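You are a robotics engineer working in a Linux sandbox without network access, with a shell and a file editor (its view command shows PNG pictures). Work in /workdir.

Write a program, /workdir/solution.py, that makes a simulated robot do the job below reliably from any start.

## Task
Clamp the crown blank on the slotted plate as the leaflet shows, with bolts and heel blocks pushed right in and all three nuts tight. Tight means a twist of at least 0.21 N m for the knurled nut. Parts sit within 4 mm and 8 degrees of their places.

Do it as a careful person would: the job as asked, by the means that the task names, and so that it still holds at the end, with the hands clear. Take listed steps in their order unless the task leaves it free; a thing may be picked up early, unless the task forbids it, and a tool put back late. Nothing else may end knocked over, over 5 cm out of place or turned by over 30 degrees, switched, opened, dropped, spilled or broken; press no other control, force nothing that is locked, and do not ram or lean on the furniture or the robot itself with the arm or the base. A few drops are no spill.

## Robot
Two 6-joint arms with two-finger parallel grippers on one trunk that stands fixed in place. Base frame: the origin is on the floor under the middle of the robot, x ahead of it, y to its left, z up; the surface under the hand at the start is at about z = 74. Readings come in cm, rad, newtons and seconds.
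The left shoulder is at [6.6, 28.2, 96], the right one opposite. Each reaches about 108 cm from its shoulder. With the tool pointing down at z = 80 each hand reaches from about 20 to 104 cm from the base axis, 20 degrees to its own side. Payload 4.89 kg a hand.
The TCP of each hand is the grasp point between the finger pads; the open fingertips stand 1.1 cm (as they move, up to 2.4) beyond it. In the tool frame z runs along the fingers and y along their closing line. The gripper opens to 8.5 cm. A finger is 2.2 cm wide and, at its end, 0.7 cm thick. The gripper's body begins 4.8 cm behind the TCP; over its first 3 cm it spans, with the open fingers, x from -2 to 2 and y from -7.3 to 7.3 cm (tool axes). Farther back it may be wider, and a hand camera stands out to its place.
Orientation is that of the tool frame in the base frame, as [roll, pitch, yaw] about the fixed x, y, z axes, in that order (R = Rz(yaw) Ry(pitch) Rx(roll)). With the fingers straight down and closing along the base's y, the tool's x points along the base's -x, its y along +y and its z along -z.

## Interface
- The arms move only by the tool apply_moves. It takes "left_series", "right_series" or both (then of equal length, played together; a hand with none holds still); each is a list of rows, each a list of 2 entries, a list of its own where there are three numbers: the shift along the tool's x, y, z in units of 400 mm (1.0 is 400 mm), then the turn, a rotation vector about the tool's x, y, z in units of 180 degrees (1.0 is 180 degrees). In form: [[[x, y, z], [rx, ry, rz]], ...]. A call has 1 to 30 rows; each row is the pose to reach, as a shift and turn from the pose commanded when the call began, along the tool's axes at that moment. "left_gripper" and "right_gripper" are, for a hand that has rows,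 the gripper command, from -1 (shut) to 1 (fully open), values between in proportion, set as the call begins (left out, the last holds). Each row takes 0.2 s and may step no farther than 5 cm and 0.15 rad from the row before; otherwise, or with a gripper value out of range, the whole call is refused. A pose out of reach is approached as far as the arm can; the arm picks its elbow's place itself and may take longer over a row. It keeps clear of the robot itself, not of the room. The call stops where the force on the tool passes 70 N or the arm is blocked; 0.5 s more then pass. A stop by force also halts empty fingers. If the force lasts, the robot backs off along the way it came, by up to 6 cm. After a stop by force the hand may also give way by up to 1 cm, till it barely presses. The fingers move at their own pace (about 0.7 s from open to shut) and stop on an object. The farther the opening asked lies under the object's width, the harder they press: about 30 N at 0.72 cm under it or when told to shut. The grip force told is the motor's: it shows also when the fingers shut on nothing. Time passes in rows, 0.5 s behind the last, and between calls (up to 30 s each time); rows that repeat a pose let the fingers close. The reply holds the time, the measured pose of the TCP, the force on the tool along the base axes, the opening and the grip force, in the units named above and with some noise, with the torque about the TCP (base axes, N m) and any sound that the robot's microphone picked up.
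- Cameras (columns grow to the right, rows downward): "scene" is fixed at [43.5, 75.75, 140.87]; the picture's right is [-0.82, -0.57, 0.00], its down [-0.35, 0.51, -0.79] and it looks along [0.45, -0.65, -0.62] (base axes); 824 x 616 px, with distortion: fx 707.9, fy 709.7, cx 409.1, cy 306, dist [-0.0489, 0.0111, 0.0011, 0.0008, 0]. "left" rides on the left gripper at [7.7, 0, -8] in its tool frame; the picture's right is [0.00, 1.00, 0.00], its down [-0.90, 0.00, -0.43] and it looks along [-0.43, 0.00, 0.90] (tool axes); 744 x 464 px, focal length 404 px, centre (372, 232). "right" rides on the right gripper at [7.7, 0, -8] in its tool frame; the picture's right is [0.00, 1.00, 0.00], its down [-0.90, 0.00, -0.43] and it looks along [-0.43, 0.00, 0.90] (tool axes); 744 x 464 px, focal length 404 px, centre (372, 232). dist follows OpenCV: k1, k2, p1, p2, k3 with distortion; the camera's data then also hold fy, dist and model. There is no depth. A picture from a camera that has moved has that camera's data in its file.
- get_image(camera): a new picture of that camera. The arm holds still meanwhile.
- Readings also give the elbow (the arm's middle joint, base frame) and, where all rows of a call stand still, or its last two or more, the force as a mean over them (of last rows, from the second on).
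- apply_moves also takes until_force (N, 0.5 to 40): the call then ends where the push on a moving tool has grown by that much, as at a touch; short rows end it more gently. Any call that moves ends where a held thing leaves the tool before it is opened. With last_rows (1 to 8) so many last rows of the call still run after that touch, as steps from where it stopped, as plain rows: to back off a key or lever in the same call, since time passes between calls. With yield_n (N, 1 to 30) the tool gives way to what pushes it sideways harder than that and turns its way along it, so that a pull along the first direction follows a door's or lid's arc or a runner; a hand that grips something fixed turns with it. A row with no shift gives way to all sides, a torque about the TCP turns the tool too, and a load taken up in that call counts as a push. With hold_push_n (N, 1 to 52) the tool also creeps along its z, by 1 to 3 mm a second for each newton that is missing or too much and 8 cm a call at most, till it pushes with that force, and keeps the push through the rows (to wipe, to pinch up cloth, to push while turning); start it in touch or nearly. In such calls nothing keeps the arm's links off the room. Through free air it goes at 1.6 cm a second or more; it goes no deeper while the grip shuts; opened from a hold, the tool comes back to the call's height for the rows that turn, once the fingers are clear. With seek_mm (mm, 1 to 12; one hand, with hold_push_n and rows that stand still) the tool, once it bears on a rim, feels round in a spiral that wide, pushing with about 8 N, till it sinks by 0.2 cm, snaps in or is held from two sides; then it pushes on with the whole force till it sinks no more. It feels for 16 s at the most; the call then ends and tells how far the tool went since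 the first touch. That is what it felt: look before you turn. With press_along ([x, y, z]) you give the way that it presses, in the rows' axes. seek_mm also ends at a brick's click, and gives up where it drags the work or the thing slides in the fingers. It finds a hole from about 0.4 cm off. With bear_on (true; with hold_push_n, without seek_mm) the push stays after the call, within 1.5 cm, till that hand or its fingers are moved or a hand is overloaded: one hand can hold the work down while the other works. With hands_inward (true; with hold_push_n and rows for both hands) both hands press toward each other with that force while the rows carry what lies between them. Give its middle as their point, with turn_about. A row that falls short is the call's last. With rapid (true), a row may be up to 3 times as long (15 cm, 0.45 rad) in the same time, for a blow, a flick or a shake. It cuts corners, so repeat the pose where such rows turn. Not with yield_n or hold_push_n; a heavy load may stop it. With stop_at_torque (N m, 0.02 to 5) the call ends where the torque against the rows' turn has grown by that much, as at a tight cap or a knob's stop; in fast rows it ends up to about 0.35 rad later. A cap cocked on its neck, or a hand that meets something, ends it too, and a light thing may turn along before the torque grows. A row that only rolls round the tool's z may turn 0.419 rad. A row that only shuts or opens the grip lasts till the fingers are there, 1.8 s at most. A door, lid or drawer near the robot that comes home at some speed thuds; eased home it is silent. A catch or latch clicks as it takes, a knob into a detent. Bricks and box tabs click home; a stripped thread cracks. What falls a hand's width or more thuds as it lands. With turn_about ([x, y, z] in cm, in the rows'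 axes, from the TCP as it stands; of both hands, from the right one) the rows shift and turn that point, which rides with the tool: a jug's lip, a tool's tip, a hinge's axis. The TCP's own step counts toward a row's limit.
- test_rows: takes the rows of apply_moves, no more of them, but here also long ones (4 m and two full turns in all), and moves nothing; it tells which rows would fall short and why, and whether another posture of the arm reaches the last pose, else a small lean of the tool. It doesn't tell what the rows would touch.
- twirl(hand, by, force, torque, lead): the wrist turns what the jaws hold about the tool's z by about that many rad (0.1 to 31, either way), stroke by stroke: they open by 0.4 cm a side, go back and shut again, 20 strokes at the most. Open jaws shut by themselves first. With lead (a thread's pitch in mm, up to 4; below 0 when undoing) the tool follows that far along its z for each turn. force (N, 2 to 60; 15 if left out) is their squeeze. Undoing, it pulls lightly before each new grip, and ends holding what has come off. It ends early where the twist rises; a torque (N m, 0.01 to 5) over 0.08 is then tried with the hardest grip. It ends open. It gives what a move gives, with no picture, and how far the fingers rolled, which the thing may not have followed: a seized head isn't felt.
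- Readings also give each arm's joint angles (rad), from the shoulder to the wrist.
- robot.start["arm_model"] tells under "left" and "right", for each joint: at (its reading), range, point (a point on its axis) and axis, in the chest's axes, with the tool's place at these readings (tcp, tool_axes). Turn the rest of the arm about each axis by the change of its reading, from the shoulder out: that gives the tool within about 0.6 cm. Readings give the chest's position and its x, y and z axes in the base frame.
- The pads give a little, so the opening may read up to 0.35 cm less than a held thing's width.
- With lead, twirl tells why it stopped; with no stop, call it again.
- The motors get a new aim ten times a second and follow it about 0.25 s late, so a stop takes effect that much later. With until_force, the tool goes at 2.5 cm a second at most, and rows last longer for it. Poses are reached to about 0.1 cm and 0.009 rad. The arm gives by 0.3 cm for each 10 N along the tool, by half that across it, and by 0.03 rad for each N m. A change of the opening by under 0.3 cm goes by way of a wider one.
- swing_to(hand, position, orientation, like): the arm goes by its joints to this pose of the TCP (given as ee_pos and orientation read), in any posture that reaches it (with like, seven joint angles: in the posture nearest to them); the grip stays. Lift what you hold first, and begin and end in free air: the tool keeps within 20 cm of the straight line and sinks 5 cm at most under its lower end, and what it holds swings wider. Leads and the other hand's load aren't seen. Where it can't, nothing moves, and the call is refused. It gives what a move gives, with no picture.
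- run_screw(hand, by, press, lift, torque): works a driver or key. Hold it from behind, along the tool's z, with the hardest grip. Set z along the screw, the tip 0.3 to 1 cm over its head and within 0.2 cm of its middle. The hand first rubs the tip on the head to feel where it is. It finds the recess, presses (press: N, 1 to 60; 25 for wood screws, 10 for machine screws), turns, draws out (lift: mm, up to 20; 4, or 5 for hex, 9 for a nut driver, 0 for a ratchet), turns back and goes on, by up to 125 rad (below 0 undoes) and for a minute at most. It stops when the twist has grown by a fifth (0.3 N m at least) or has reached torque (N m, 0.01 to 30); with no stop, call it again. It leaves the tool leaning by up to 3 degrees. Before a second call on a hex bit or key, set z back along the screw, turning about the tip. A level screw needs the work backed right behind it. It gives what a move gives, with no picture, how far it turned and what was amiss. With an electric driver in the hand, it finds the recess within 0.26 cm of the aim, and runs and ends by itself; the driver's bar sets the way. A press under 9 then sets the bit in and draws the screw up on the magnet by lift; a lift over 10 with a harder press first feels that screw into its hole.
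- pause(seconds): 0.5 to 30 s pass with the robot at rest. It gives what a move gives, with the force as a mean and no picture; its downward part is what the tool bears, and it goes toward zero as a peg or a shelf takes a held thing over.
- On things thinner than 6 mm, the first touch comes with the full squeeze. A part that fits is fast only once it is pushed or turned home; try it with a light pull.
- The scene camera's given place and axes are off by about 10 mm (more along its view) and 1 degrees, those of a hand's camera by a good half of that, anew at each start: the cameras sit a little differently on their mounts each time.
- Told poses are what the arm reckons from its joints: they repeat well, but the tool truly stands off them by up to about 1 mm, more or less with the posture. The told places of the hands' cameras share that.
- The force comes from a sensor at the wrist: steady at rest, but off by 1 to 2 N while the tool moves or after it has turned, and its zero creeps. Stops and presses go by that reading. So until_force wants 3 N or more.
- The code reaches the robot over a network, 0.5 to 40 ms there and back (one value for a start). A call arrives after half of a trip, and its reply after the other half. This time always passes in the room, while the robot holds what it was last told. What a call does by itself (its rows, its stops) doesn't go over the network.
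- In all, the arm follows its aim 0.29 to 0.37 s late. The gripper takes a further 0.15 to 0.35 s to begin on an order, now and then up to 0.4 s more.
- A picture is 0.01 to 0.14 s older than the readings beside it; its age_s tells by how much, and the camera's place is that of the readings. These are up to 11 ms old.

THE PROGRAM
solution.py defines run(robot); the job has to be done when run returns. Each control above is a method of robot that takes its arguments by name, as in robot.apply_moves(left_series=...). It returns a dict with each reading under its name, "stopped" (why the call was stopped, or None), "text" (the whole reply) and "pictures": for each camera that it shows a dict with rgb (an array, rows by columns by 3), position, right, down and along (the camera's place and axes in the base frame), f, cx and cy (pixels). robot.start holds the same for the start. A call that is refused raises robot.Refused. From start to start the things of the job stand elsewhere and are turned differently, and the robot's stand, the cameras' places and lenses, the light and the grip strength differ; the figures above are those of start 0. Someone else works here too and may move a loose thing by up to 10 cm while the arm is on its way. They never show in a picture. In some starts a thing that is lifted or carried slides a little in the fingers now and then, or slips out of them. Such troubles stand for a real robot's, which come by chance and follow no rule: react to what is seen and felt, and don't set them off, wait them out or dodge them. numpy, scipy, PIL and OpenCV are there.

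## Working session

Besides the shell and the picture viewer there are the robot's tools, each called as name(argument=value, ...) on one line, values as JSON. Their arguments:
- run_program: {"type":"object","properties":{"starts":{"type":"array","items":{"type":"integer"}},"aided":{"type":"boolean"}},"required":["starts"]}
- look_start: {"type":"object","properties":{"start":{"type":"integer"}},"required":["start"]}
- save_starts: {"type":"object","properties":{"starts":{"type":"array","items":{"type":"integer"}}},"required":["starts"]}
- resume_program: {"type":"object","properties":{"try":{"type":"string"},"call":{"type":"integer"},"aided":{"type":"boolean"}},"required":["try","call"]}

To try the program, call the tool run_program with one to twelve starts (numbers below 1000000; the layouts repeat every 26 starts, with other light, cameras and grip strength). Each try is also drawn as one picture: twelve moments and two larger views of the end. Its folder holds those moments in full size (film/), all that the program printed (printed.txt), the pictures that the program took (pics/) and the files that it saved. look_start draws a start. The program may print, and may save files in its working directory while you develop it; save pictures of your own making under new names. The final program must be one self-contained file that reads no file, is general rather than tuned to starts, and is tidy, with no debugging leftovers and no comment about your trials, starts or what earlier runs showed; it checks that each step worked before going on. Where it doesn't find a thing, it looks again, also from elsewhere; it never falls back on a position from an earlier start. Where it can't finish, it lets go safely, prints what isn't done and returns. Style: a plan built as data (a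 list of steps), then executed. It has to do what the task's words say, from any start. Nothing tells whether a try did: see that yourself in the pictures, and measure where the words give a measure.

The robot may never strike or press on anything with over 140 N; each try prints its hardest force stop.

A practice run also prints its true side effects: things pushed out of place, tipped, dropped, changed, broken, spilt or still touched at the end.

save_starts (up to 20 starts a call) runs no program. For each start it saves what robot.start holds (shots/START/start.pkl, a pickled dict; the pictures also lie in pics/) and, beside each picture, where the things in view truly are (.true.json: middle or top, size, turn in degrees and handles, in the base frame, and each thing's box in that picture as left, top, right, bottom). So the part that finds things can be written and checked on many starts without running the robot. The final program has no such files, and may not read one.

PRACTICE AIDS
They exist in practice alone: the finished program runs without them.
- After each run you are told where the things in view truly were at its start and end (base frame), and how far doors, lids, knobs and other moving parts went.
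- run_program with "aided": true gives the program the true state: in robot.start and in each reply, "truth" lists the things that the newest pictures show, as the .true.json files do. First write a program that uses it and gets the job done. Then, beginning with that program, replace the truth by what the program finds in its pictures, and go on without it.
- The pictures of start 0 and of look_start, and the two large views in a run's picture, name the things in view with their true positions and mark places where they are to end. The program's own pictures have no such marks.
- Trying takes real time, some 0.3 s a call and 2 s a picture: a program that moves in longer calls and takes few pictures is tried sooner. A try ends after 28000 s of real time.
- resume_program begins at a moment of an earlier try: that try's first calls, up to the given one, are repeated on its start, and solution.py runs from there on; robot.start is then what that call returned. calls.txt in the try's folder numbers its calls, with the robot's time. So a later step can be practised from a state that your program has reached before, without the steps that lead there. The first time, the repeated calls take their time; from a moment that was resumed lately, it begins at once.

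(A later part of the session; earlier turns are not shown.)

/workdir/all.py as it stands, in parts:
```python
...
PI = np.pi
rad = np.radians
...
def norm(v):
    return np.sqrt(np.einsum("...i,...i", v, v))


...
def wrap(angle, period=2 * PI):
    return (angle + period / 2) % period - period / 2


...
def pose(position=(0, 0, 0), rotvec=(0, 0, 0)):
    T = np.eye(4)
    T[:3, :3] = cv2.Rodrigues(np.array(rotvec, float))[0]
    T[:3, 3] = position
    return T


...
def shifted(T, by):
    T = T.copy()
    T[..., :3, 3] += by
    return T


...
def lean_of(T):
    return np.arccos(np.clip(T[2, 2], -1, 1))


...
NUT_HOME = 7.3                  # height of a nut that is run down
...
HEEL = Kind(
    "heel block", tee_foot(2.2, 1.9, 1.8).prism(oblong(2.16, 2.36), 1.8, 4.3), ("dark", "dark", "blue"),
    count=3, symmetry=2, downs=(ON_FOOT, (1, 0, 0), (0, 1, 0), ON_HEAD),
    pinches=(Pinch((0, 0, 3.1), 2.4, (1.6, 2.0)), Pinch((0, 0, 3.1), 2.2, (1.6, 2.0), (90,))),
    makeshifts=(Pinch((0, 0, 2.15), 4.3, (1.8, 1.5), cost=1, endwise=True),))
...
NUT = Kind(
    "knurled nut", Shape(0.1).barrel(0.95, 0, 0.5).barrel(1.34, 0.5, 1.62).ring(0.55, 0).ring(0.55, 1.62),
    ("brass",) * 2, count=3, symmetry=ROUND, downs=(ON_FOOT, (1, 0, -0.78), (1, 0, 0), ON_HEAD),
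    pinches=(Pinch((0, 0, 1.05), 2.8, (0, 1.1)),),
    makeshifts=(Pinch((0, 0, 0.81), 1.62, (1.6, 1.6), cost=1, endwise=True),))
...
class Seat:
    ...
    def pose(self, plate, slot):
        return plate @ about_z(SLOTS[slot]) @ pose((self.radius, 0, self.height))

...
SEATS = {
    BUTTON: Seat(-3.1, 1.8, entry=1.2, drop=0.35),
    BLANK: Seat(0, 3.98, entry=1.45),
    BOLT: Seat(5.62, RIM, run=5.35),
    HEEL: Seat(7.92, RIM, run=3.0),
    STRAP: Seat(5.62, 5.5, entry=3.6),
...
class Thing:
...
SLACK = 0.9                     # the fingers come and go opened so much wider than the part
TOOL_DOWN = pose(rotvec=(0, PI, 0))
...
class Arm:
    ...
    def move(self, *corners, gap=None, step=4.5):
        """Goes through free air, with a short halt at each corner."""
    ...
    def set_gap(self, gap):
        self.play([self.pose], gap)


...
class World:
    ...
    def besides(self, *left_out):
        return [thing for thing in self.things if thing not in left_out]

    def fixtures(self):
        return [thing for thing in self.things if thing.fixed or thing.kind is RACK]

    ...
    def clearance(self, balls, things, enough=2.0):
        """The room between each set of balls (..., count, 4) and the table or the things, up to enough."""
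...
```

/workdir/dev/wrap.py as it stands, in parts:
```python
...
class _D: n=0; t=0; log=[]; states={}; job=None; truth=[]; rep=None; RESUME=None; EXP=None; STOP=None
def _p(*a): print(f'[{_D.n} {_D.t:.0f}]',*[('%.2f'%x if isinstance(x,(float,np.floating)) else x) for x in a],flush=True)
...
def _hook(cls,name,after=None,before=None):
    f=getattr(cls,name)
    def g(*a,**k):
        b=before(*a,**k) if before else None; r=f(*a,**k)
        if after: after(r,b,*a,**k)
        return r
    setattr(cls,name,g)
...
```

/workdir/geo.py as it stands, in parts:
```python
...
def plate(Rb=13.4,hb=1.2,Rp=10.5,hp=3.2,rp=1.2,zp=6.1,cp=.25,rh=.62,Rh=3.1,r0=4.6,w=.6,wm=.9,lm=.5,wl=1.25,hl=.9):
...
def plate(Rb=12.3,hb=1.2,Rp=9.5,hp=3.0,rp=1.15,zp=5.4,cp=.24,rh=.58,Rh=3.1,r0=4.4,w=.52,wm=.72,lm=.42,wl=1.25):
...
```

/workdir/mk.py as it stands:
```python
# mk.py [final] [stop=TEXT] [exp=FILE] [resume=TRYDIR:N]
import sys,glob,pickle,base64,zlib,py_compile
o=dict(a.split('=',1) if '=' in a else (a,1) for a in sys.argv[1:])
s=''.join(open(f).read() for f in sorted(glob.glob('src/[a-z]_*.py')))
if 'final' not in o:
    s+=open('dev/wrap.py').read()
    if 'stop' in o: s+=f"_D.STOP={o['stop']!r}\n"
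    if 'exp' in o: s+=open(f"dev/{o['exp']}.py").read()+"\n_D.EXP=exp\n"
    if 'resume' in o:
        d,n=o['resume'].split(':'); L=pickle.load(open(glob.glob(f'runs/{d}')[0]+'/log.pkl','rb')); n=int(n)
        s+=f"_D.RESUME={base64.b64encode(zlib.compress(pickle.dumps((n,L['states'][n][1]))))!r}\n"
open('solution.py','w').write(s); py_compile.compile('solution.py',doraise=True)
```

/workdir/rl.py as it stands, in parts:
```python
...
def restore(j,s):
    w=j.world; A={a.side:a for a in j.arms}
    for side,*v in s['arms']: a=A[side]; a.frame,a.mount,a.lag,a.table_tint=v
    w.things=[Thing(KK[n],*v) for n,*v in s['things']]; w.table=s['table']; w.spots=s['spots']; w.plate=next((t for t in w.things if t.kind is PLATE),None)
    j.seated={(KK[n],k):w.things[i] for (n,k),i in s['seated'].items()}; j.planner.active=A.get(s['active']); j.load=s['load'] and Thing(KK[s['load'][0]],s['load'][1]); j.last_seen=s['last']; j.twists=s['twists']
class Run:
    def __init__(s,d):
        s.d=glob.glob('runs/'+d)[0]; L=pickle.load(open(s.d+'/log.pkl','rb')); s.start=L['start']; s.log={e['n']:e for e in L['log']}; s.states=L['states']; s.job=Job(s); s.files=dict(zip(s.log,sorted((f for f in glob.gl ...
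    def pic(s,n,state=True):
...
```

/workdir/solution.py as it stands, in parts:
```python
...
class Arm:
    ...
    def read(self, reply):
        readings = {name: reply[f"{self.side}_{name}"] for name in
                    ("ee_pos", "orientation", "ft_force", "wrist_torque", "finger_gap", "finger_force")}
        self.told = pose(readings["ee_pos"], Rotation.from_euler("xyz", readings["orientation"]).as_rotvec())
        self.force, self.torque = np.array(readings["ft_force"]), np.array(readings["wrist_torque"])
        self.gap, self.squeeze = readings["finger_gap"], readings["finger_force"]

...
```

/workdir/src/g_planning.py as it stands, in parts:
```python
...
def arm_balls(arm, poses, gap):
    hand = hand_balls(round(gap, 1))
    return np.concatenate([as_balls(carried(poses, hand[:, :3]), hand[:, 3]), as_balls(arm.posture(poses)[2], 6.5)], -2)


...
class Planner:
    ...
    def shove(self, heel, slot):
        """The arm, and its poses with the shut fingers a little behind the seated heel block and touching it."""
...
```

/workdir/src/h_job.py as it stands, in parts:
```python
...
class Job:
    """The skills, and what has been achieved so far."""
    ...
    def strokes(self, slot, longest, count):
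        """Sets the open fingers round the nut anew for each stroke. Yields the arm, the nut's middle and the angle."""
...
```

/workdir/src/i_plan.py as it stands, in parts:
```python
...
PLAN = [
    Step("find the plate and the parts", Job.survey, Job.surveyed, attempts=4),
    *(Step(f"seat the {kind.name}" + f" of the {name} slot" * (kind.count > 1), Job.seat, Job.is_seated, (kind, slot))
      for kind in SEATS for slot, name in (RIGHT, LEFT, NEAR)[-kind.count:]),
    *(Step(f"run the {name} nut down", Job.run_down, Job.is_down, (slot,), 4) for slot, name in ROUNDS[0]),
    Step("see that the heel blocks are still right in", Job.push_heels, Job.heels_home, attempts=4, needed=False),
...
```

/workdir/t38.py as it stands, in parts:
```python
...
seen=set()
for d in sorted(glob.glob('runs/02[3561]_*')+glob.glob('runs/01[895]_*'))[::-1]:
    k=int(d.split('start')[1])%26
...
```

```bash
cd /workdir && sed -n 70,100p dev/wrap.py; cat > t50.py <<'E'
from rl import *
seen=set()
for d in sorted(glob.glob('runs/02[3561]_*')+glob.glob('runs/01[895]_*'))[::-1]:
    k=int(d.split('start')[1])%26
    if k in seen or not os.path.exists(d+'/log.pkl'): continue
    seen.add(k); r=Run(d[5:]); j=r.job; a=min(n for n,v in r.states.items() if v[0].startswith('seat')); restore(j,r.states[a][1]); w=j.world; w.things=w.fixtures()
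    for kind in SEATS:
        for s in range(kind.count):
            j.seated[kind,s]=Thing(kind,(SEATS[kind] if kind is not NUT else replace(SEATS[NUT],height=NUT_HOME)).pose(w.plate.pose,s),True); w.things.append(j.seated[kind,s])
    o=[]
    for s in range(3):
        try: a,b,t=j.planner.shove(j.seated[HEEL,s],s); B=arm_balls(a,t,0); o.append('%s %2.0f room %.2f heel %.2f z%.1f'%(a.side[0],np.degrees(lean_of(t@TOOL_DOWN)),w.clearance(B,w.besides(j.seated[HEEL,s])),w.clearance(B,[j.seated[HEEL,s]]),B[:,2].min()-w.table))
        except Setback: o.append('NONE')
    print(k,w.plate.middle[:2].round(),' | '.join(o))
E
sed -i '1a import os' t50.py; python3 t50.py
cat > dev/creep.py <<'E'
# dev stress: nudges bolt and heel outward before each nut is run down
_rng=np.random.default_rng(); _rd=Job.run_down; _did=set()
def _rd2(j,slot,attempt):
    if slot not in _did:
        _did.add(slot); out=SEATS[HEEL].pose(j.world.plate.pose,slot)[:3,0]; d=_rng.uniform(.35,.8)
        for arm,middle,angle in j.strokes(slot,4.6,1):
            T=arm.pose; arm.set_gap(0); arm.move(shifted(T,d*out),step=.15); arm.move(T,step=.15); arm.set_gap(NUT.pinches[0].width+SLACK); _p('CREEP',slot,d); break
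    _rd(j,slot,attempt)
for _s in PLAN:
    if _s.action is _rd: object.__setattr__(_s,'action',_rd2)
def _lo(r,b,j,*a):
    P=j.world.plate.pose; c=[u['centre'] for u in _D.truth if u['name']=='crown blank']
    _p('CREEP look',[(k.name,s) for k,s in r],{n:[(int(np.argmin([norm(SEATS[HEEL].pose(P,s)[:3,3]-u['centre']) for s in range(3)])),round(float(norm((u['centre']-P[:3,3].round())[:2])),2),round(float(np.degrees(wrap(rad(u['yaw']),PI/3))))) for u in _D.truth if u['name']==n] for n in ('heel block','tee bolt','strap clamp')})
_hook(Job,'look_over',_lo)
_hook(Planner,'shove',lambda r,b,p,h,s:_p('CREEP shove',s,r[0].side))
def exp(j,R): pass
E
python3 mk.py exp=creep
```

```text
    if _D.STOP and _D.STOP in text: raise _Stop
    return _attempt(robot,text,*a)
def run(robot):
    o=_sys.stdout; _sys.stdout=open('out.txt','w'); R=_R(robot)
    try:
        try: _run(R)
        except _Stop:
            if _D.EXP: _D.EXP(_D.job,R)
    except Exception: _tb.print_exc(file=_sys.stdout); print('crash',file=o)
    _p('end'); _D.states[_D.n]=('end',_state(_D.job))
    _pk.dump(dict(start={k:v for k,v in robot.start.items() if k!='pictures'},log=_D.log,states=_D.states),open('log.pkl','wb')); _sys.stdout.flush()
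_hook(World,'search_aslant',lambda r,b,w,kind,*a:b[1]>0 and _p(' aslant %.0fs'%(_tm.process_time()-b[0]),w.lacking(kind),['%s %d %.2f'%(t.middle.round(1),np.degrees(lean_of(t.pose)),t.score) for t in w.loose(kind) if t.score<CERTAIN or lean_of(t.pose)>.1]),lambda w,kind,*a:(_tm.process_time(),w.lacking(kind,CERTAIN)))
23 [88. -6.] r 16 room 0.36 heel -0.00 z3.2 | r 11 room 0.26 heel -0.00 z3.4 | l 26 room 0.28 heel -0.00 z2.8
9 [83.  9.] r 16 room 0.36 heel -0.00 z3.2 | r 11 room 0.26 heel 0.00 z3.4 | l 16 room 0.36 heel -0.00 z3.2
4 [ 83. -11.] r 16 room 0.36 heel -0.00 z3.2 | r 16 room 0.36 heel -0.00 z3.2 | l 21 room 0.31 heel -0.00 z2.9
1 [83.  4.] r 16 room 0.36 heel -0.00 z3.2 | r 11 room 0.26 heel -0.00 z3.4 | l 16 room 0.36 heel -0.00 z3.2
0 [88.  9.] r 16 room 0.36 heel -0.00 z3.2 | r 26 room 0.28 heel -0.00 z2.8 | l 11 room 0.26 heel -0.00 z3.4
24 [83. -1.] r 16 room 0.36 heel -0.00 z3.2 | r 16 room 0.36 heel -0.00 z3.2 | l 16 room 0.36 heel -0.00 z3.2
22 [83. -1.] r 16 room 0.36 heel -0.00 z3.2 | r 16 room 0.36 heel -0.00 z3.2 | l 16 room 0.36 heel -0.00 z3.2
21 [83. -1.] r 16 room 0.36 heel -0.00 z3.2 | r 16 room 0.36 heel -0.00 z3.2 | l 16 room 0.36 heel -0.00 z3.2
20 [83.  9.] r 16 room 0.36 heel -0.00 z3.2 | r 11 room 0.26 heel 0.00 z3.4 | l 16 room 0.36 heel -0.00 z3.2
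19 [83.  9.] r 16 room 0.36 heel -0.00 z3.2 | r 11 room 0.26 heel -0.00 z3.4 | l 16 room 0.36 heel -0.00 z3.2
18 [83. -1.] r 16 room 0.36 heel 0.00 z3.2 | r 16 room 0.36 heel -0.00 z3.2 | l 16 room 0.36 heel -0.00 z3.2
17 [ 83. -11.] r 16 room 0.36 heel -0.00 z3.2 | r 16 room 0.36 heel -0.00 z3.2 | l 21 room 0.31 heel -0.00 z2.9
11 [83. -6.] r 16 room 0.36 heel -0.00 z3.2 | r 16 room 0.36 heel -0.00 z3.2 | l 11 room 0.26 heel -0.00 z3.4
10 [83. -6.] r 16 room 0.36 heel -0.00 z3.2 | r 16 room 0.36 heel -0.00 z3.2 | l 11 room 0.26 heel -0.00 z3.4
8 [83. -1.] r 16 room 0.36 heel -0.00 z3.2 | r 16 room 0.36 heel -0.00 z3.2 | l 16 room 0.36 heel 0.00 z3.2
7 [83. -1.] r 16 room 0.36 heel 0.00 z3.2 | r 16 room 0.36 heel -0.00 z3.2 | l 16 room 0.36 heel -0.00 z3.2
6 [83. -1.] r 16 room 0.36 heel -0.00 z3.2 | r 16 room 0.36 heel -0.00 z3.2 | l 16 room 0.36 heel 0.00 z3.2
5 [83. -1.] r 16 room 0.36 heel 0.00 z3.2 | r 16 room 0.36 heel -0.00 z3.2 | l 16 room 0.36 heel -0.00 z3.2
3 [83.  4.] r 16 room 0.36 heel -0.00 z3.2 | r 11 room 0.26 heel -0.00 z3.4 | l 16 room 0.36 heel -0.00 z3.2
2 [83. -1.] r 16 room 0.36 heel -0.00 z3.2 | r 16 room 0.36 heel -0.00 z3.2 | l 16 room 0.36 heel -0.00 z3.2
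25 [83. -1.] r 16 room 0.36 heel -0.00 z3.2 | r 16 room 0.36 heel -0.00 z3.2 | l 16 room 0.36 heel -0.00 z3.2
16 [83. -1.] r 16 room 0.36 heel -0.00 z3.2 | r 16 room 0.36 heel -0.00 z3.2 | l 16 room 0.36 heel -0.00 z3.2
15 [83.  4.] r 16 room 0.36 heel -0.00 z3.2 | r 11 room 0.26 heel -0.00 z3.4 | l 16 room 0.36 heel -0.00 z3.2
14 [83.  4.] r 16 room 0.36 heel 0.00 z3.2 | r 11 room 0.26 heel 0.00 z3.4 | l 16 room 0.36 heel -0.00 z3.2
13 [83. -1.] r 16 room 0.36 heel -0.00 z3.2 | r 16 room 0.36 heel 0.00 z3.2 | l 16 room 0.36 heel -0.00 z3.2
12 [83.  4.] r 16 room 0.36 heel -0.00 z3.2 | r 11 room 0.26 heel -0.00 z3.4 | l 16 room 0.36 heel -0.00 z3.2
```

run_program(starts=[283,312,316,318], aided=true)

```text
start 283: the program ran to its end; ended at 1593 s after 750 calls; force stops 0; side effects: none; picture: runs/029_start283/film.png
truly, at the start (base frame, cm): crown blank middle [81.8, -27.2, 75.9], turned -101.0 degrees; rest button middle [99.3, -43.9, 75.1], turned 173.0 degrees; tee bolt middle [98.7, 10.6, 77.9], turned 18.0 degrees; heel block middle [86.1, 15.8, 76.2], turned -10.0 degrees; strap clamp middle [72.4, 8.0, 74.7], turned 179.0 degrees; clamp washer middle [95.2, -23.4, 76.0], turned -77.0 degrees; rest button middle [78.0, -19.9, 75.1], turned 93.0 degrees; tee bolt middle [94.5, 20.4, 77.9], turned -19.0 degrees; heel block middle [90.9, 8.9, 76.2], turned 13.0 degrees; strap clamp middle [75.0, 18.4, 74.7], turned -153.0 degrees; clamp washer middle [96.4, -28.5, 76.0], turned -77.0 degrees; rest button middle [90.6, -40.6, 75.1], turned 141.0 degrees; tee bolt middle [91.1, 15.5, 77.9], turned 39.0 degrees; heel block middle [89.1, 21.9, 76.2], turned -8.0 degrees; strap clamp middle [83.0, 25.5, 74.7], turned 140.0 degrees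; clamp washer middle [97.5, -33.5, 76.0], turned -77.0 degrees
truly, at the end (base frame, cm): crown blank middle [88.0, -6.0, 79.8], turned -85.0 degrees; tee bolt middle [82.4, -6.0, 79.2], turned -2.0 degrees; strap clamp middle [91.0, -11.3, 80.2], turned -61.0 degrees; clamp washer middle [82.4, -6.0, 81.1], turned -66.0 degrees; heel block middle [92.0, -12.9, 77.4], turned -61.0 degrees; strap clamp middle [82.0, -5.9, 80.2], turned 176.0 degrees; clamp washer middle [90.8, -10.9, 81.1], turned -52.0 degrees; rest button middle [86.4, -8.7, 76.8], turned -160.0 degrees; tee bolt middle [90.8, -10.9, 79.2], turned -63.0 degrees; heel block middle [80.0, -6.0, 77.4], turned -1.0 degrees; strap clamp middle [91.0, -0.8, 80.2], turned 59.0 degrees; clamp washer middle [90.9, -1.1, 81.1], turned -64.0 degrees; knurled nut middle [90.8, -1.2, 82.1], turned -88.0 degrees; knurled nut middle [82.4, -6.0, 82.1], turned 116.0 degrees; knurled nut middle [90.8, -10.8, 82.1], turned -95.0 degrees

start 312: the program ran to its end; ended at 1356 s after 707 calls; force stops 0; side effects: none; picture: runs/029_start312/film.png
truly, at the start (base frame, cm): crown blank middle [79.1, -5.6, 75.9], turned 169.0 degrees; rest button middle [67.2, -10.2, 75.1], turned 113.0 degrees; tee bolt middle [93.6, 27.5, 77.9], turned -13.0 degrees; heel block middle [72.8, 16.9, 76.2], turned 15.0 degrees; strap clamp middle [72.0, 29.0, 74.7], turned 92.0 degrees; clamp washer middle [93.3, -9.1, 76.0], turned -81.0 degrees; rest button middle [67.1, 0.2, 75.1], turned -38.0 degrees; tee bolt middle [87.6, 39.4, 77.9], turned 4.0 degrees; heel block middle [85.5, 27.9, 76.2], turned 13.0 degrees; strap clamp middle [78.6, 39.7, 74.7], turned -149.0 degrees; clamp washer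 middle [94.1, -14.2, 76.0], turned -81.0 degrees; rest button middle [79.2, 2.2, 76.3], turned -18.0 degrees; tee bolt middle [105.1, 39.8, 77.9], turned -19.0 degrees; heel block middle [86.6, 34.9, 76.2], turned -5.0 degrees; strap clamp middle [70.6, 38.6, 74.7], turned 15.0 degrees; clamp washer middle [95.0, -19.3, 76.0], turned -81.0 degrees
truly, at the end (base frame, cm): crown blank middle [88.0, 9.0, 79.8], turned 155.0 degrees; tee bolt middle [90.8, 13.9, 79.2], turned 58.0 degrees; heel block middle [92.0, 15.9, 77.4], turned 59.0 degrees; strap clamp middle [81.9, 9.0, 80.2], turned 177.0 degrees; clamp washer middle [90.9, 13.9, 81.1], turned -63.0 degrees; rest button middle [86.4, 11.7, 76.8], turned -56.0 degrees; tee bolt middle [90.8, 4.1, 79.2], turned -62.0 degrees; heel block middle [80.0, 9.0, 77.4], turned -1.0 degrees; strap clamp middle [91.1, 14.2, 80.2], turned 57.0 degrees; clamp washer middle [90.8, 4.1, 81.1], turned -63.0 degrees; tee bolt middle [82.4, 9.0, 79.2], turned -2.0 degrees; heel block middle [92.0, 2.1, 77.4], turned -61.0 degrees; strap clamp middle [91.0, 3.7, 80.2], turned -62.0 degrees; clamp washer middle [82.3, 9.0, 81.1], turned -77.0 degrees; knurled nut middle [90.8, 13.8, 82.1], turned -43.0 degrees; knurled nut middle [82.4, 9.0, 82.1], turned 6.0 degrees

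start 316: the program ran to its end; ended at 1328 s after 705 calls; force stops 0; side effects: none; picture: runs/029_start316/film.png
truly, at the start (base frame, cm): crown blank middle [76.8, -33.3, 75.9], turned -82.0 degrees; rest button middle [62.3, -24.8, 75.1], turned 164.0 degrees; tee bolt middle [94.6, -2.7, 77.9], turned -30.0 degrees; heel block middle [83.3, 3.6, 76.2], turned 3.0 degrees; strap clamp middle [71.1, 3.5, 74.7], turned -13.0 degrees; clamp washer middle [101.0, -19.9, 76.0], turned -100.0 degrees; rest button middle [62.3, -20.3, 75.1], turned 42.0 degrees; tee bolt middle [83.6, 20.1, 77.9], turned 2.0 degrees; heel block middle [83.5, 13.4, 76.2], turned 33.0 degrees; strap clamp middle [73.9, 10.7, 74.7], turned -148.0 degrees; clamp washer middle [100.1, -25.0, 76.0], turned -100.0 degrees; rest button middle [61.3, -28.9, 75.1], turned 15.0 degrees; tee bolt middle [88.8, 19.7, 77.9], turned -16.0 degrees; heel block middle [71.6, 22.5, 76.2], turned 21.0 degrees; strap clamp middle [65.0, 23.2, 74.7], turned 45.0 degrees; clamp washer middle [99.2, -30.1, 76.0], turned -100.0 degrees
truly, at the end (base frame, cm): crown blank middle [83.0, -11.0, 79.8], turned -67.0 degrees; rest button middle [81.4, -13.7, 76.8], turned -145.0 degrees; tee bolt middle [85.8, -15.9, 79.2], turned -63.0 degrees; heel block middle [87.0, -4.1, 77.4], turned 60.0 degrees; strap clamp middle [86.1, -5.8, 80.2], turned 59.0 degrees; clamp washer middle [77.4, -10.9, 81.1], turned -113.0 degrees; tee bolt middle [85.8, -6.1, 79.2], turned 58.0 degrees; heel block middle [74.9, -11.0, 77.4], turned 0.0 degrees; strap clamp middle [77.0, -10.9, 80.2], turned 178.0 degrees; clamp washer middle [85.9, -6.1, 81.1], turned -124.0 degrees; tee bolt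 middle [77.4, -11.0, 79.2], turned -2.0 degrees; heel block middle [87.0, -17.9, 77.4], turned -61.0 degrees; strap clamp middle [86.0, -16.3, 80.2], turned -62.0 degrees; clamp washer middle [85.8, -15.9, 81.1], turned -154.0 degrees; knurled nut middle [77.4, -11.0, 82.1], turned 104.0 degrees; knurled nut middle [85.8, -6.2, 82.1], turned 174.0 degrees

start 318: the program ran to its end; ended at 1434 s after 751 calls; force stops 0; side effects: none; picture: runs/029_start318/film.png
truly, at the start (base frame, cm): crown blank middle [69.0, -14.5, 75.9], turned -126.0 degrees; rest button middle [97.4, -29.8, 75.1], turned 29.0 degrees; tee bolt middle [92.2, 14.4, 77.9], turned -10.0 degrees; heel block middle [67.3, 9.4, 76.2], turned -161.0 degrees; strap clamp middle [71.3, 16.7, 74.7], turned -103.0 degrees; clamp washer middle [91.5, -23.7, 76.0], turned -93.0 degrees; rest button middle [73.6, -41.3, 75.1], turned 114.0 degrees; tee bolt middle [98.3, 22.0, 77.9], turned 21.0 degrees; heel block middle [93.4, 28.3, 76.2], turned 35.0 degrees; strap clamp middle [78.3, 24.8, 74.7], turned -151.0 degrees; clamp washer middle [91.2, -28.9, 76.0], turned -93.0 degrees; rest button middle [97.9, -22.5, 75.1], turned -29.0 degrees; tee bolt middle [88.4, 26.5, 77.9], turned 3.0 degrees; heel block middle [84.8, 20.7, 76.2], turned -5.0 degrees; strap clamp middle [69.4, 35.5, 74.7], turned -177.0 degrees; clamp washer middle [91.0, -34.1, 76.0], turned -93.0 degrees
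truly, at the end (base frame, cm): crown blank middle [83.0, -1.0, 79.8], turned -126.0 degrees; tee bolt middle [85.8, -5.9, 79.2], turned -63.0 degrees; heel block middle [87.0, -7.9, 77.4], turned 120.0 degrees; strap clamp middle [86.0, -6.3, 80.2], turned -61.0 degrees; clamp washer middle [85.9, 3.9, 81.1], turned -66.0 degrees; tee bolt middle [77.4, -1.0, 79.2], turned 178.0 degrees; heel block middle [74.9, -1.0, 77.4], turned -2.0 degrees; strap clamp middle [76.9, -0.9, 80.2], turned 176.0 degrees; clamp washer middle [77.4, -0.9, 81.1], turned -38.0 degrees; tee bolt middle [85.8, 3.9, 79.2], turned 58.0 degrees; heel block middle [87.0, 5.9, 77.4], turned 60.0 degrees; strap clamp middle [86.1, 4.2, 80.2], turned 57.0 degrees; clamp washer middle [85.8, -5.9, 81.1], turned -98.0 degrees; knurled nut middle [85.8, 3.8, 82.1], turned -100.0 degrees; knurled nut middle [77.4, -1.0, 82.1], turned 68.0 degrees; knurled nut middle [85.8, -5.8, 82.1], turned -76.0 degrees
```

```bash
cd /workdir; for d in runs/029_*; do echo $d; grep -a "CREEP [012]" $d/out.txt | tr '\n' ' '; echo; awk '/== see that/{f=1} /== tighten/{f=0} /== look the/{f=1} f' $d/out.txt | cut -c1-260; done
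```

```text
runs/029_start283
[386 814] CREEP 1 0.58 [459 999] CREEP 0 0.53 [502 1091] CREEP 2 0.59 
[583 1279] == see that the heel blocks are still right in
[589 1289] CREEP look [('heel block', 1), ('heel block', 2), ('heel block', 0)] {'heel block': [(2, 8.34, -2), (1, 8.29, -2), (0, 8.2, -2)], 'tee bolt': [(0, 5.6, -1), (2, 5.64, -2), (1, 5.64, -3)], 'strap clamp': [(1, 6.0, 0), (0, 6.0, -3), (2, 6.0, 0)]}
[589 1289] CREEP shove 1 right
[591 1296]   feel -0.04 e [-0.03  0.   -0.04] F [ 1.3 -0.6  0.6] 
[592 1298]   feel 0.23 e [ 0.08 -0.21  0.07] F [ 3.  -2.7 -0.7] 
[593 1300] CREEP shove 2 left
[596 1313]   feel -0.02 e [-0.02 -0.01 -0.02] F [ 0.1  0.3 -0.3] 
[597 1315]   feel 0.22 e [0.1  0.2  0.09] F [1.5 3.7 0.7] 
[598 1317] CREEP shove 0 left
[600 1325]   feel -0.04 e [ 0.03  0.08 -0.04] F [ 0.   0.  -0.1] 
[601 1327]   feel 0.29 e [-0.29 -0.01  0.01] F [-1.2 -0.5  0.5] hit
[602 1329] == see that the heel blocks are still right in
[608 1339] CREEP look [] {'heel block': [(2, 7.93, 0), (1, 7.89, 0), (0, 7.9, 0)], 'tee bolt': [(0, 5.6, 0), (2, 5.64, 0), (1, 5.56, 0)], 'strap clamp': [(1, 6.0, 1), (0, 6.0, -3), (2, 6.0, 1)]}
[743 1579] == look the clamp over
[749 1588] CREEP look [] {'heel block': [(2, 7.98, -1), (1, 7.98, -1), (0, 8.0, -1)], 'tee bolt': [(0, 5.6, -2), (2, 5.64, -2), (1, 5.64, -3)], 'strap clamp': [(1, 6.09, -1), (0, 6.0, -4), (2, 6.0, -1)]}
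[749 1588] == take the hands clear
The crown blank is clamped and all three nuts are tight.
[750 1593] end
runs/029_start312
[382 684] CREEP 1 0.69 [465 875] CREEP 0 0.44 [509 969] CREEP 2 0.46 
[545 1045] == see that the heel blocks are still right in
[551 1056] CREEP look [('heel block', 1), ('heel block', 2), ('heel block', 0)] {'heel block': [(2, 8.2, -2), (0, 8.3, -1), (1, 8.65, -2)], 'tee bolt': [(2, 5.64, -2), (1, 5.64, -2), (0, 5.6, -2)], 'strap clamp': [(0, 6.0, -2), (2, 6.0, -1), (1, 6.0, -1)]}
[551 1056] CREEP shove 1 right
[554 1069]   feel 0.01 e [ 0.05 -0.04  0.01] F [ 0.2  0.2 -0.3] 
[555 1072]   feel 0.26 e [ 0.07 -0.26  0.02] F [ 0.9 -1.6 -0.6] hit
[556 1074] CREEP shove 2 left
[559 1086]   feel -0.02 e [-0.03  0.01 -0.02] F [0.1 0.1 0.1] 
[560 1089]   feel 0.26 e [0.12 0.23 0.1 ] F [ 1.1  2.3 -0.2] hit
[561 1091] CREEP shove 0 left
[563 1098]   feel 0.03 e [ 0.08 -0.01  0.03] F [-1.   0.   0.2] 
[564 1100]   feel 0.30 e [-0.3  -0.    0.06] F [-1.7  0.1  0.4] hit
[565 1102] == see that the heel blocks are still right in
[571 1112] CREEP look [] {'heel block': [(2, 7.93, 0), (0, 7.9, 0), (1, 7.93, 0)], 'tee bolt': [(2, 5.64, 0), (1, 5.56, -1), (0, 5.6, 0)], 'strap clamp': [(0, 6.0, -1), (2, 6.0, -1), (1, 6.0, -1)]}
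[700 1342] == look the clamp over
[706 1352] CREEP look [] {'heel block': [(2, 7.98, -1), (0, 8.0, -1), (1, 7.98, -1)], 'tee bolt': [(2, 5.64, -2), (1, 5.64, -2), (0, 5.6, -2)], 'strap clamp': [(0, 6.1, -3), (2, 6.05, -3), (1, 6.09, -2)]}
[706 1352] == take the hands clear
The crown blank is clamped and all three nuts are tight.
[707 1356] end
runs/029_start316
[328 617] CREEP 1 0.52 [372 710] CREEP 0 0.42 [416 804] CREEP 2 0.43 
[452 881] == see that the heel blocks are still right in
[458 893] CREEP look [('heel block', 1), ('heel block', 2)] {'heel block': [(2, 8.25, -1), (0, 8.0, -1), (1, 8.2, -2)], 'tee bolt': [(1, 5.64, -2), (2, 5.64, -1), (0, 5.6, -1)], 'strap clamp': [(2, 6.0, 0), (0, 6.0, 0), (1, 6.0, -1)]}
[458 893] CREEP shove 1 right
[460 899]   feel -0.02 e [-0.01  0.03 -0.02] F [0.3 0.  0.2] 
[461 902]   feel 0.26 e [ 0.18 -0.2   0.09] F [ 1.  -1.3 -0.4] hit
[462 904] CREEP shove 2 left
[465 916]   feel 0.05 e [-0.    0.04  0.05] F [-0.3 -0.3  0.8] 
[466 919]   feel 0.22 e [0.13 0.18 0.1 ] F [ 0.9  2.  -0.5] hit
[467 921] == see that the heel blocks are still right in
[473 933] CREEP look [] {'heel block': [(2, 7.89, 0), (0, 8.0, -1), (1, 7.89, 0)], 'tee bolt': [(1, 5.56, 0), (2, 5.64, 0), (0, 5.6, -1)], 'strap clamp': [(2, 6.0, 1), (0, 6.0, 0), (1, 6.0, 0)]}
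[698 1314] == look the clamp over
[704 1323] CREEP look [] {'heel block': [(2, 7.98, 0), (0, 8.1, 0), (1, 7.98, -1)], 'tee bolt': [(1, 5.64, -3), (2, 5.64, -2), (0, 5.6, -2)], 'strap clamp': [(2, 6.05, -1), (0, 6.0, -2), (1, 6.09, -2)]}
[704 1323] == take the hands clear
The crown blank is clamped and all three nuts are tight.
[705 1328] end
runs/029_start318
[366 674] CREEP 1 0.55 [410 770] CREEP 0 0.53 [454 869] CREEP 2 0.74 
[490 950] == see that the heel blocks are still right in
[496 962] CREEP look [('heel block', 1), ('heel block', 2)] {'heel block': [(1, 8.29, -1), (0, 8.1, -2), (2, 8.56, -2)], 'tee bolt': [(1, 5.64, -2), (0, 5.7, 0), (2, 5.64, -2)], 'strap clamp': [(1, 6.0, 0), (0, 6.0, -2), (2, 6.09, -2)]}
[496 962] CREEP shove 1 right
[499 975]   feel -0.05 e [-0.01 -0.03 -0.05] F [0.3 0.3 0.6] 
[500 977]   feel 0.25 e [ 0.13 -0.22  0.11] F [ 1.8 -4.5  0.1] 
[501 979] CREEP shove 2 left
[504 992]   feel 0.03 e [-0.05 -0.01  0.03] F [-0.1 -0.7  0.1] 
[505 994]   feel 0.23 e [0.1  0.21 0.05] F [ 0.6  2.1 -0.6] hit
[506 996] == see that the heel blocks are still right in
[512 1008] CREEP look [] {'heel block': [(1, 7.93, 0), (0, 8.1, -2), (2, 7.89, 0)], 'tee bolt': [(1, 5.56, 0), (0, 5.7, 0), (2, 5.64, 0)], 'strap clamp': [(1, 6.0, 1), (0, 6.0, -2), (2, 6.0, -1)]}
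[744 1419] == look the clamp over
[750 1429] CREEP look [] {'heel block': [(1, 7.98, 0), (0, 8.1, -2), (2, 7.98, 0)], 'tee bolt': [(1, 5.64, -3), (0, 5.6, -2), (2, 5.64, -2)], 'strap clamp': [(1, 6.09, -1), (0, 6.1, -4), (2, 6.05, -3)]}
[750 1429] == take the hands clear
The crown blank is clamped and all three nuts are tight.
[751 1434] end
```

```bash
cd /workdir && python3 mk.py final && awk 'length>120' solution.py | wc -l && wc -l solution.py && python3 - <<'E'
import ast,re,collections
s=open('solution.py').read(); t=ast.parse(s); c=collections.Counter(re.findall(r'\w+',s))
names=[n.name for n in ast.walk(t) if isinstance(n,(ast.FunctionDef,ast.ClassDef))]+[n.id for n in ast.walk(t) if isinstance(n,ast.Name) and isinstance(n.ctx,ast.Store)]+[a.asname or a.name for n in ast.walk(t) if isinstance(n,(ast.Import,ast.ImportFrom)) for a in n.names]
print('used once:',sorted({n for n in names if c[n]==1}))
E
grep -n -i "open(\|truth\|pickle\|imwrite\|print(\|trial\|start [0-9]\|layout\|debug" solution.py; sed -n 1,30p solution.py; sed -n '/# ---- checking the clamp/,/^NEAR, RIGHT/p' solution.py
```

```text
0
1954 solution.py
used once: []
1931:        print(f"{text}: {setback}")
1954:    print("Not done: " + "; ".join(undone) if undone else "The crown blank is clamped and all three nuts are tight.")
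"""Clamps the crown blank on the slotted plate, in the order that the leaflet shows.

The hand cameras are calibrated on the plate and find the parts by colour and outline.
PLAN, at the end of the file, lists the steps; each is repeated till its check passes.
"""

from dataclasses import dataclass, replace
from functools import cached_property, lru_cache
from itertools import product

import cv2
import numpy as np
from scipy.spatial import ConvexHull
from scipy.spatial.transform import Rotation

# ------------------------------------------------------------------ geometry
# Lengths are in cm, angles in rad, poses are 4 x 4 matrices.

PI = np.pi
rad = np.radians
UP = np.array([0.0, 0.0, 1.0])


def norm(v):
    return np.sqrt(np.einsum("...i,...i", v, v))


def unit(v):
    v = np.asarray(v, float)
    return v / np.maximum(norm(v), 1e-9)[..., None]
    # ---- checking the clamp

    def look_over(self, kinds, limits, attempt):
        """Looks at the clamp from three sides. Gives kind and slot of those parts that aren't seen within limits."""
        world, arm = self.world, self.planner.active
        pictures = self.plate_views(arm, world.plate.middle + 3 * UP, attempt - 3)
        plate = world.plate_drift(pictures) @ world.plate.pose
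        for slot in range(3):
            self.seated[NUT, slot].pose = replace(SEATS[NUT], height=NUT_HOME).pose(plate, slot)

        def in_place(part, slot):
            due = part.pose if part.kind is NUT else SEATS[part.kind].pose(plate, slot)
            seen = best_find(world.weigh(part.kind, due @ pose((out, 0, 0)), pictures, least=0.3, known=part)
                             for out in ((0, 0.25, 0.5, 0.75) if part.kind is HEEL else (0,)))
            return seen and seen.score > 0.22 and within(part.kind, due, seen.pose, limits)

        return [(kind, slot) for (kind, slot), part in self.seated.items()
                if kind in kinds and not in_place(part, slot)]

    def push_heels(self, attempt):
        """Pushes those heel blocks home again that have crept outward while the nuts went on."""
        self.crept = [slot for _, slot in self.look_over((HEEL,), (0.15 + 0.05 * attempt, IN_PLACE[1]), attempt)]
        for slot in self.crept:
            arm, behind, touching = self.planner.shove(self.seated[HEEL, slot], slot)
            inward = unit((touching - behind)[:3, 3])
            self.use(arm)
            self.travel(arm, raised(behind, 6), 0)
            if arm.feel(behind) > 0.3:
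                raise Setback("the fingers met something on their way to the heel block")
            arm.feel(shifted(touching, 0.25 * inward), inward)
            arm.move(behind, raised(behind, 6), step=1.5)

    def heels_home(self):
        return self.crept == []

    def inspect(self, attempt):
        self.faults = [kind.name for kind, _ in self.look_over((BLANK, HEEL, STRAP, NUT), TOLERANCE, attempt)]
        if self.faults:
            raise Setback("out of place: " + ", ".join(self.faults))

    def passed(self):
        return self.faults == []

    def withdraw(self, attempt):
        self.use(None)

    def withdrawn(self):
        return all(apart(arm.pose, arm.rest)[0] < 3 for arm in self.arms)


# ------------------------------------------------------------------- the plan

@dataclass(frozen=True)
class Step:
    text: str
    action: callable            # action(job, *what, attempt)
    check: callable             # check(job, *what) tells whether it is done
    what: tuple = ()
    attempts: int = 20
    needed: bool = True         # the later steps can't be made without it

    def done(self, job):
        return self.check(job, *self.what)


NEAR, RIGHT, LEFT = enumerate(("near", "right", "left"))
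```

```bash
cd /workdir && cp solution.py keep/final_030.py && cp -r src keep/src_030
```

```text
(no output)
```

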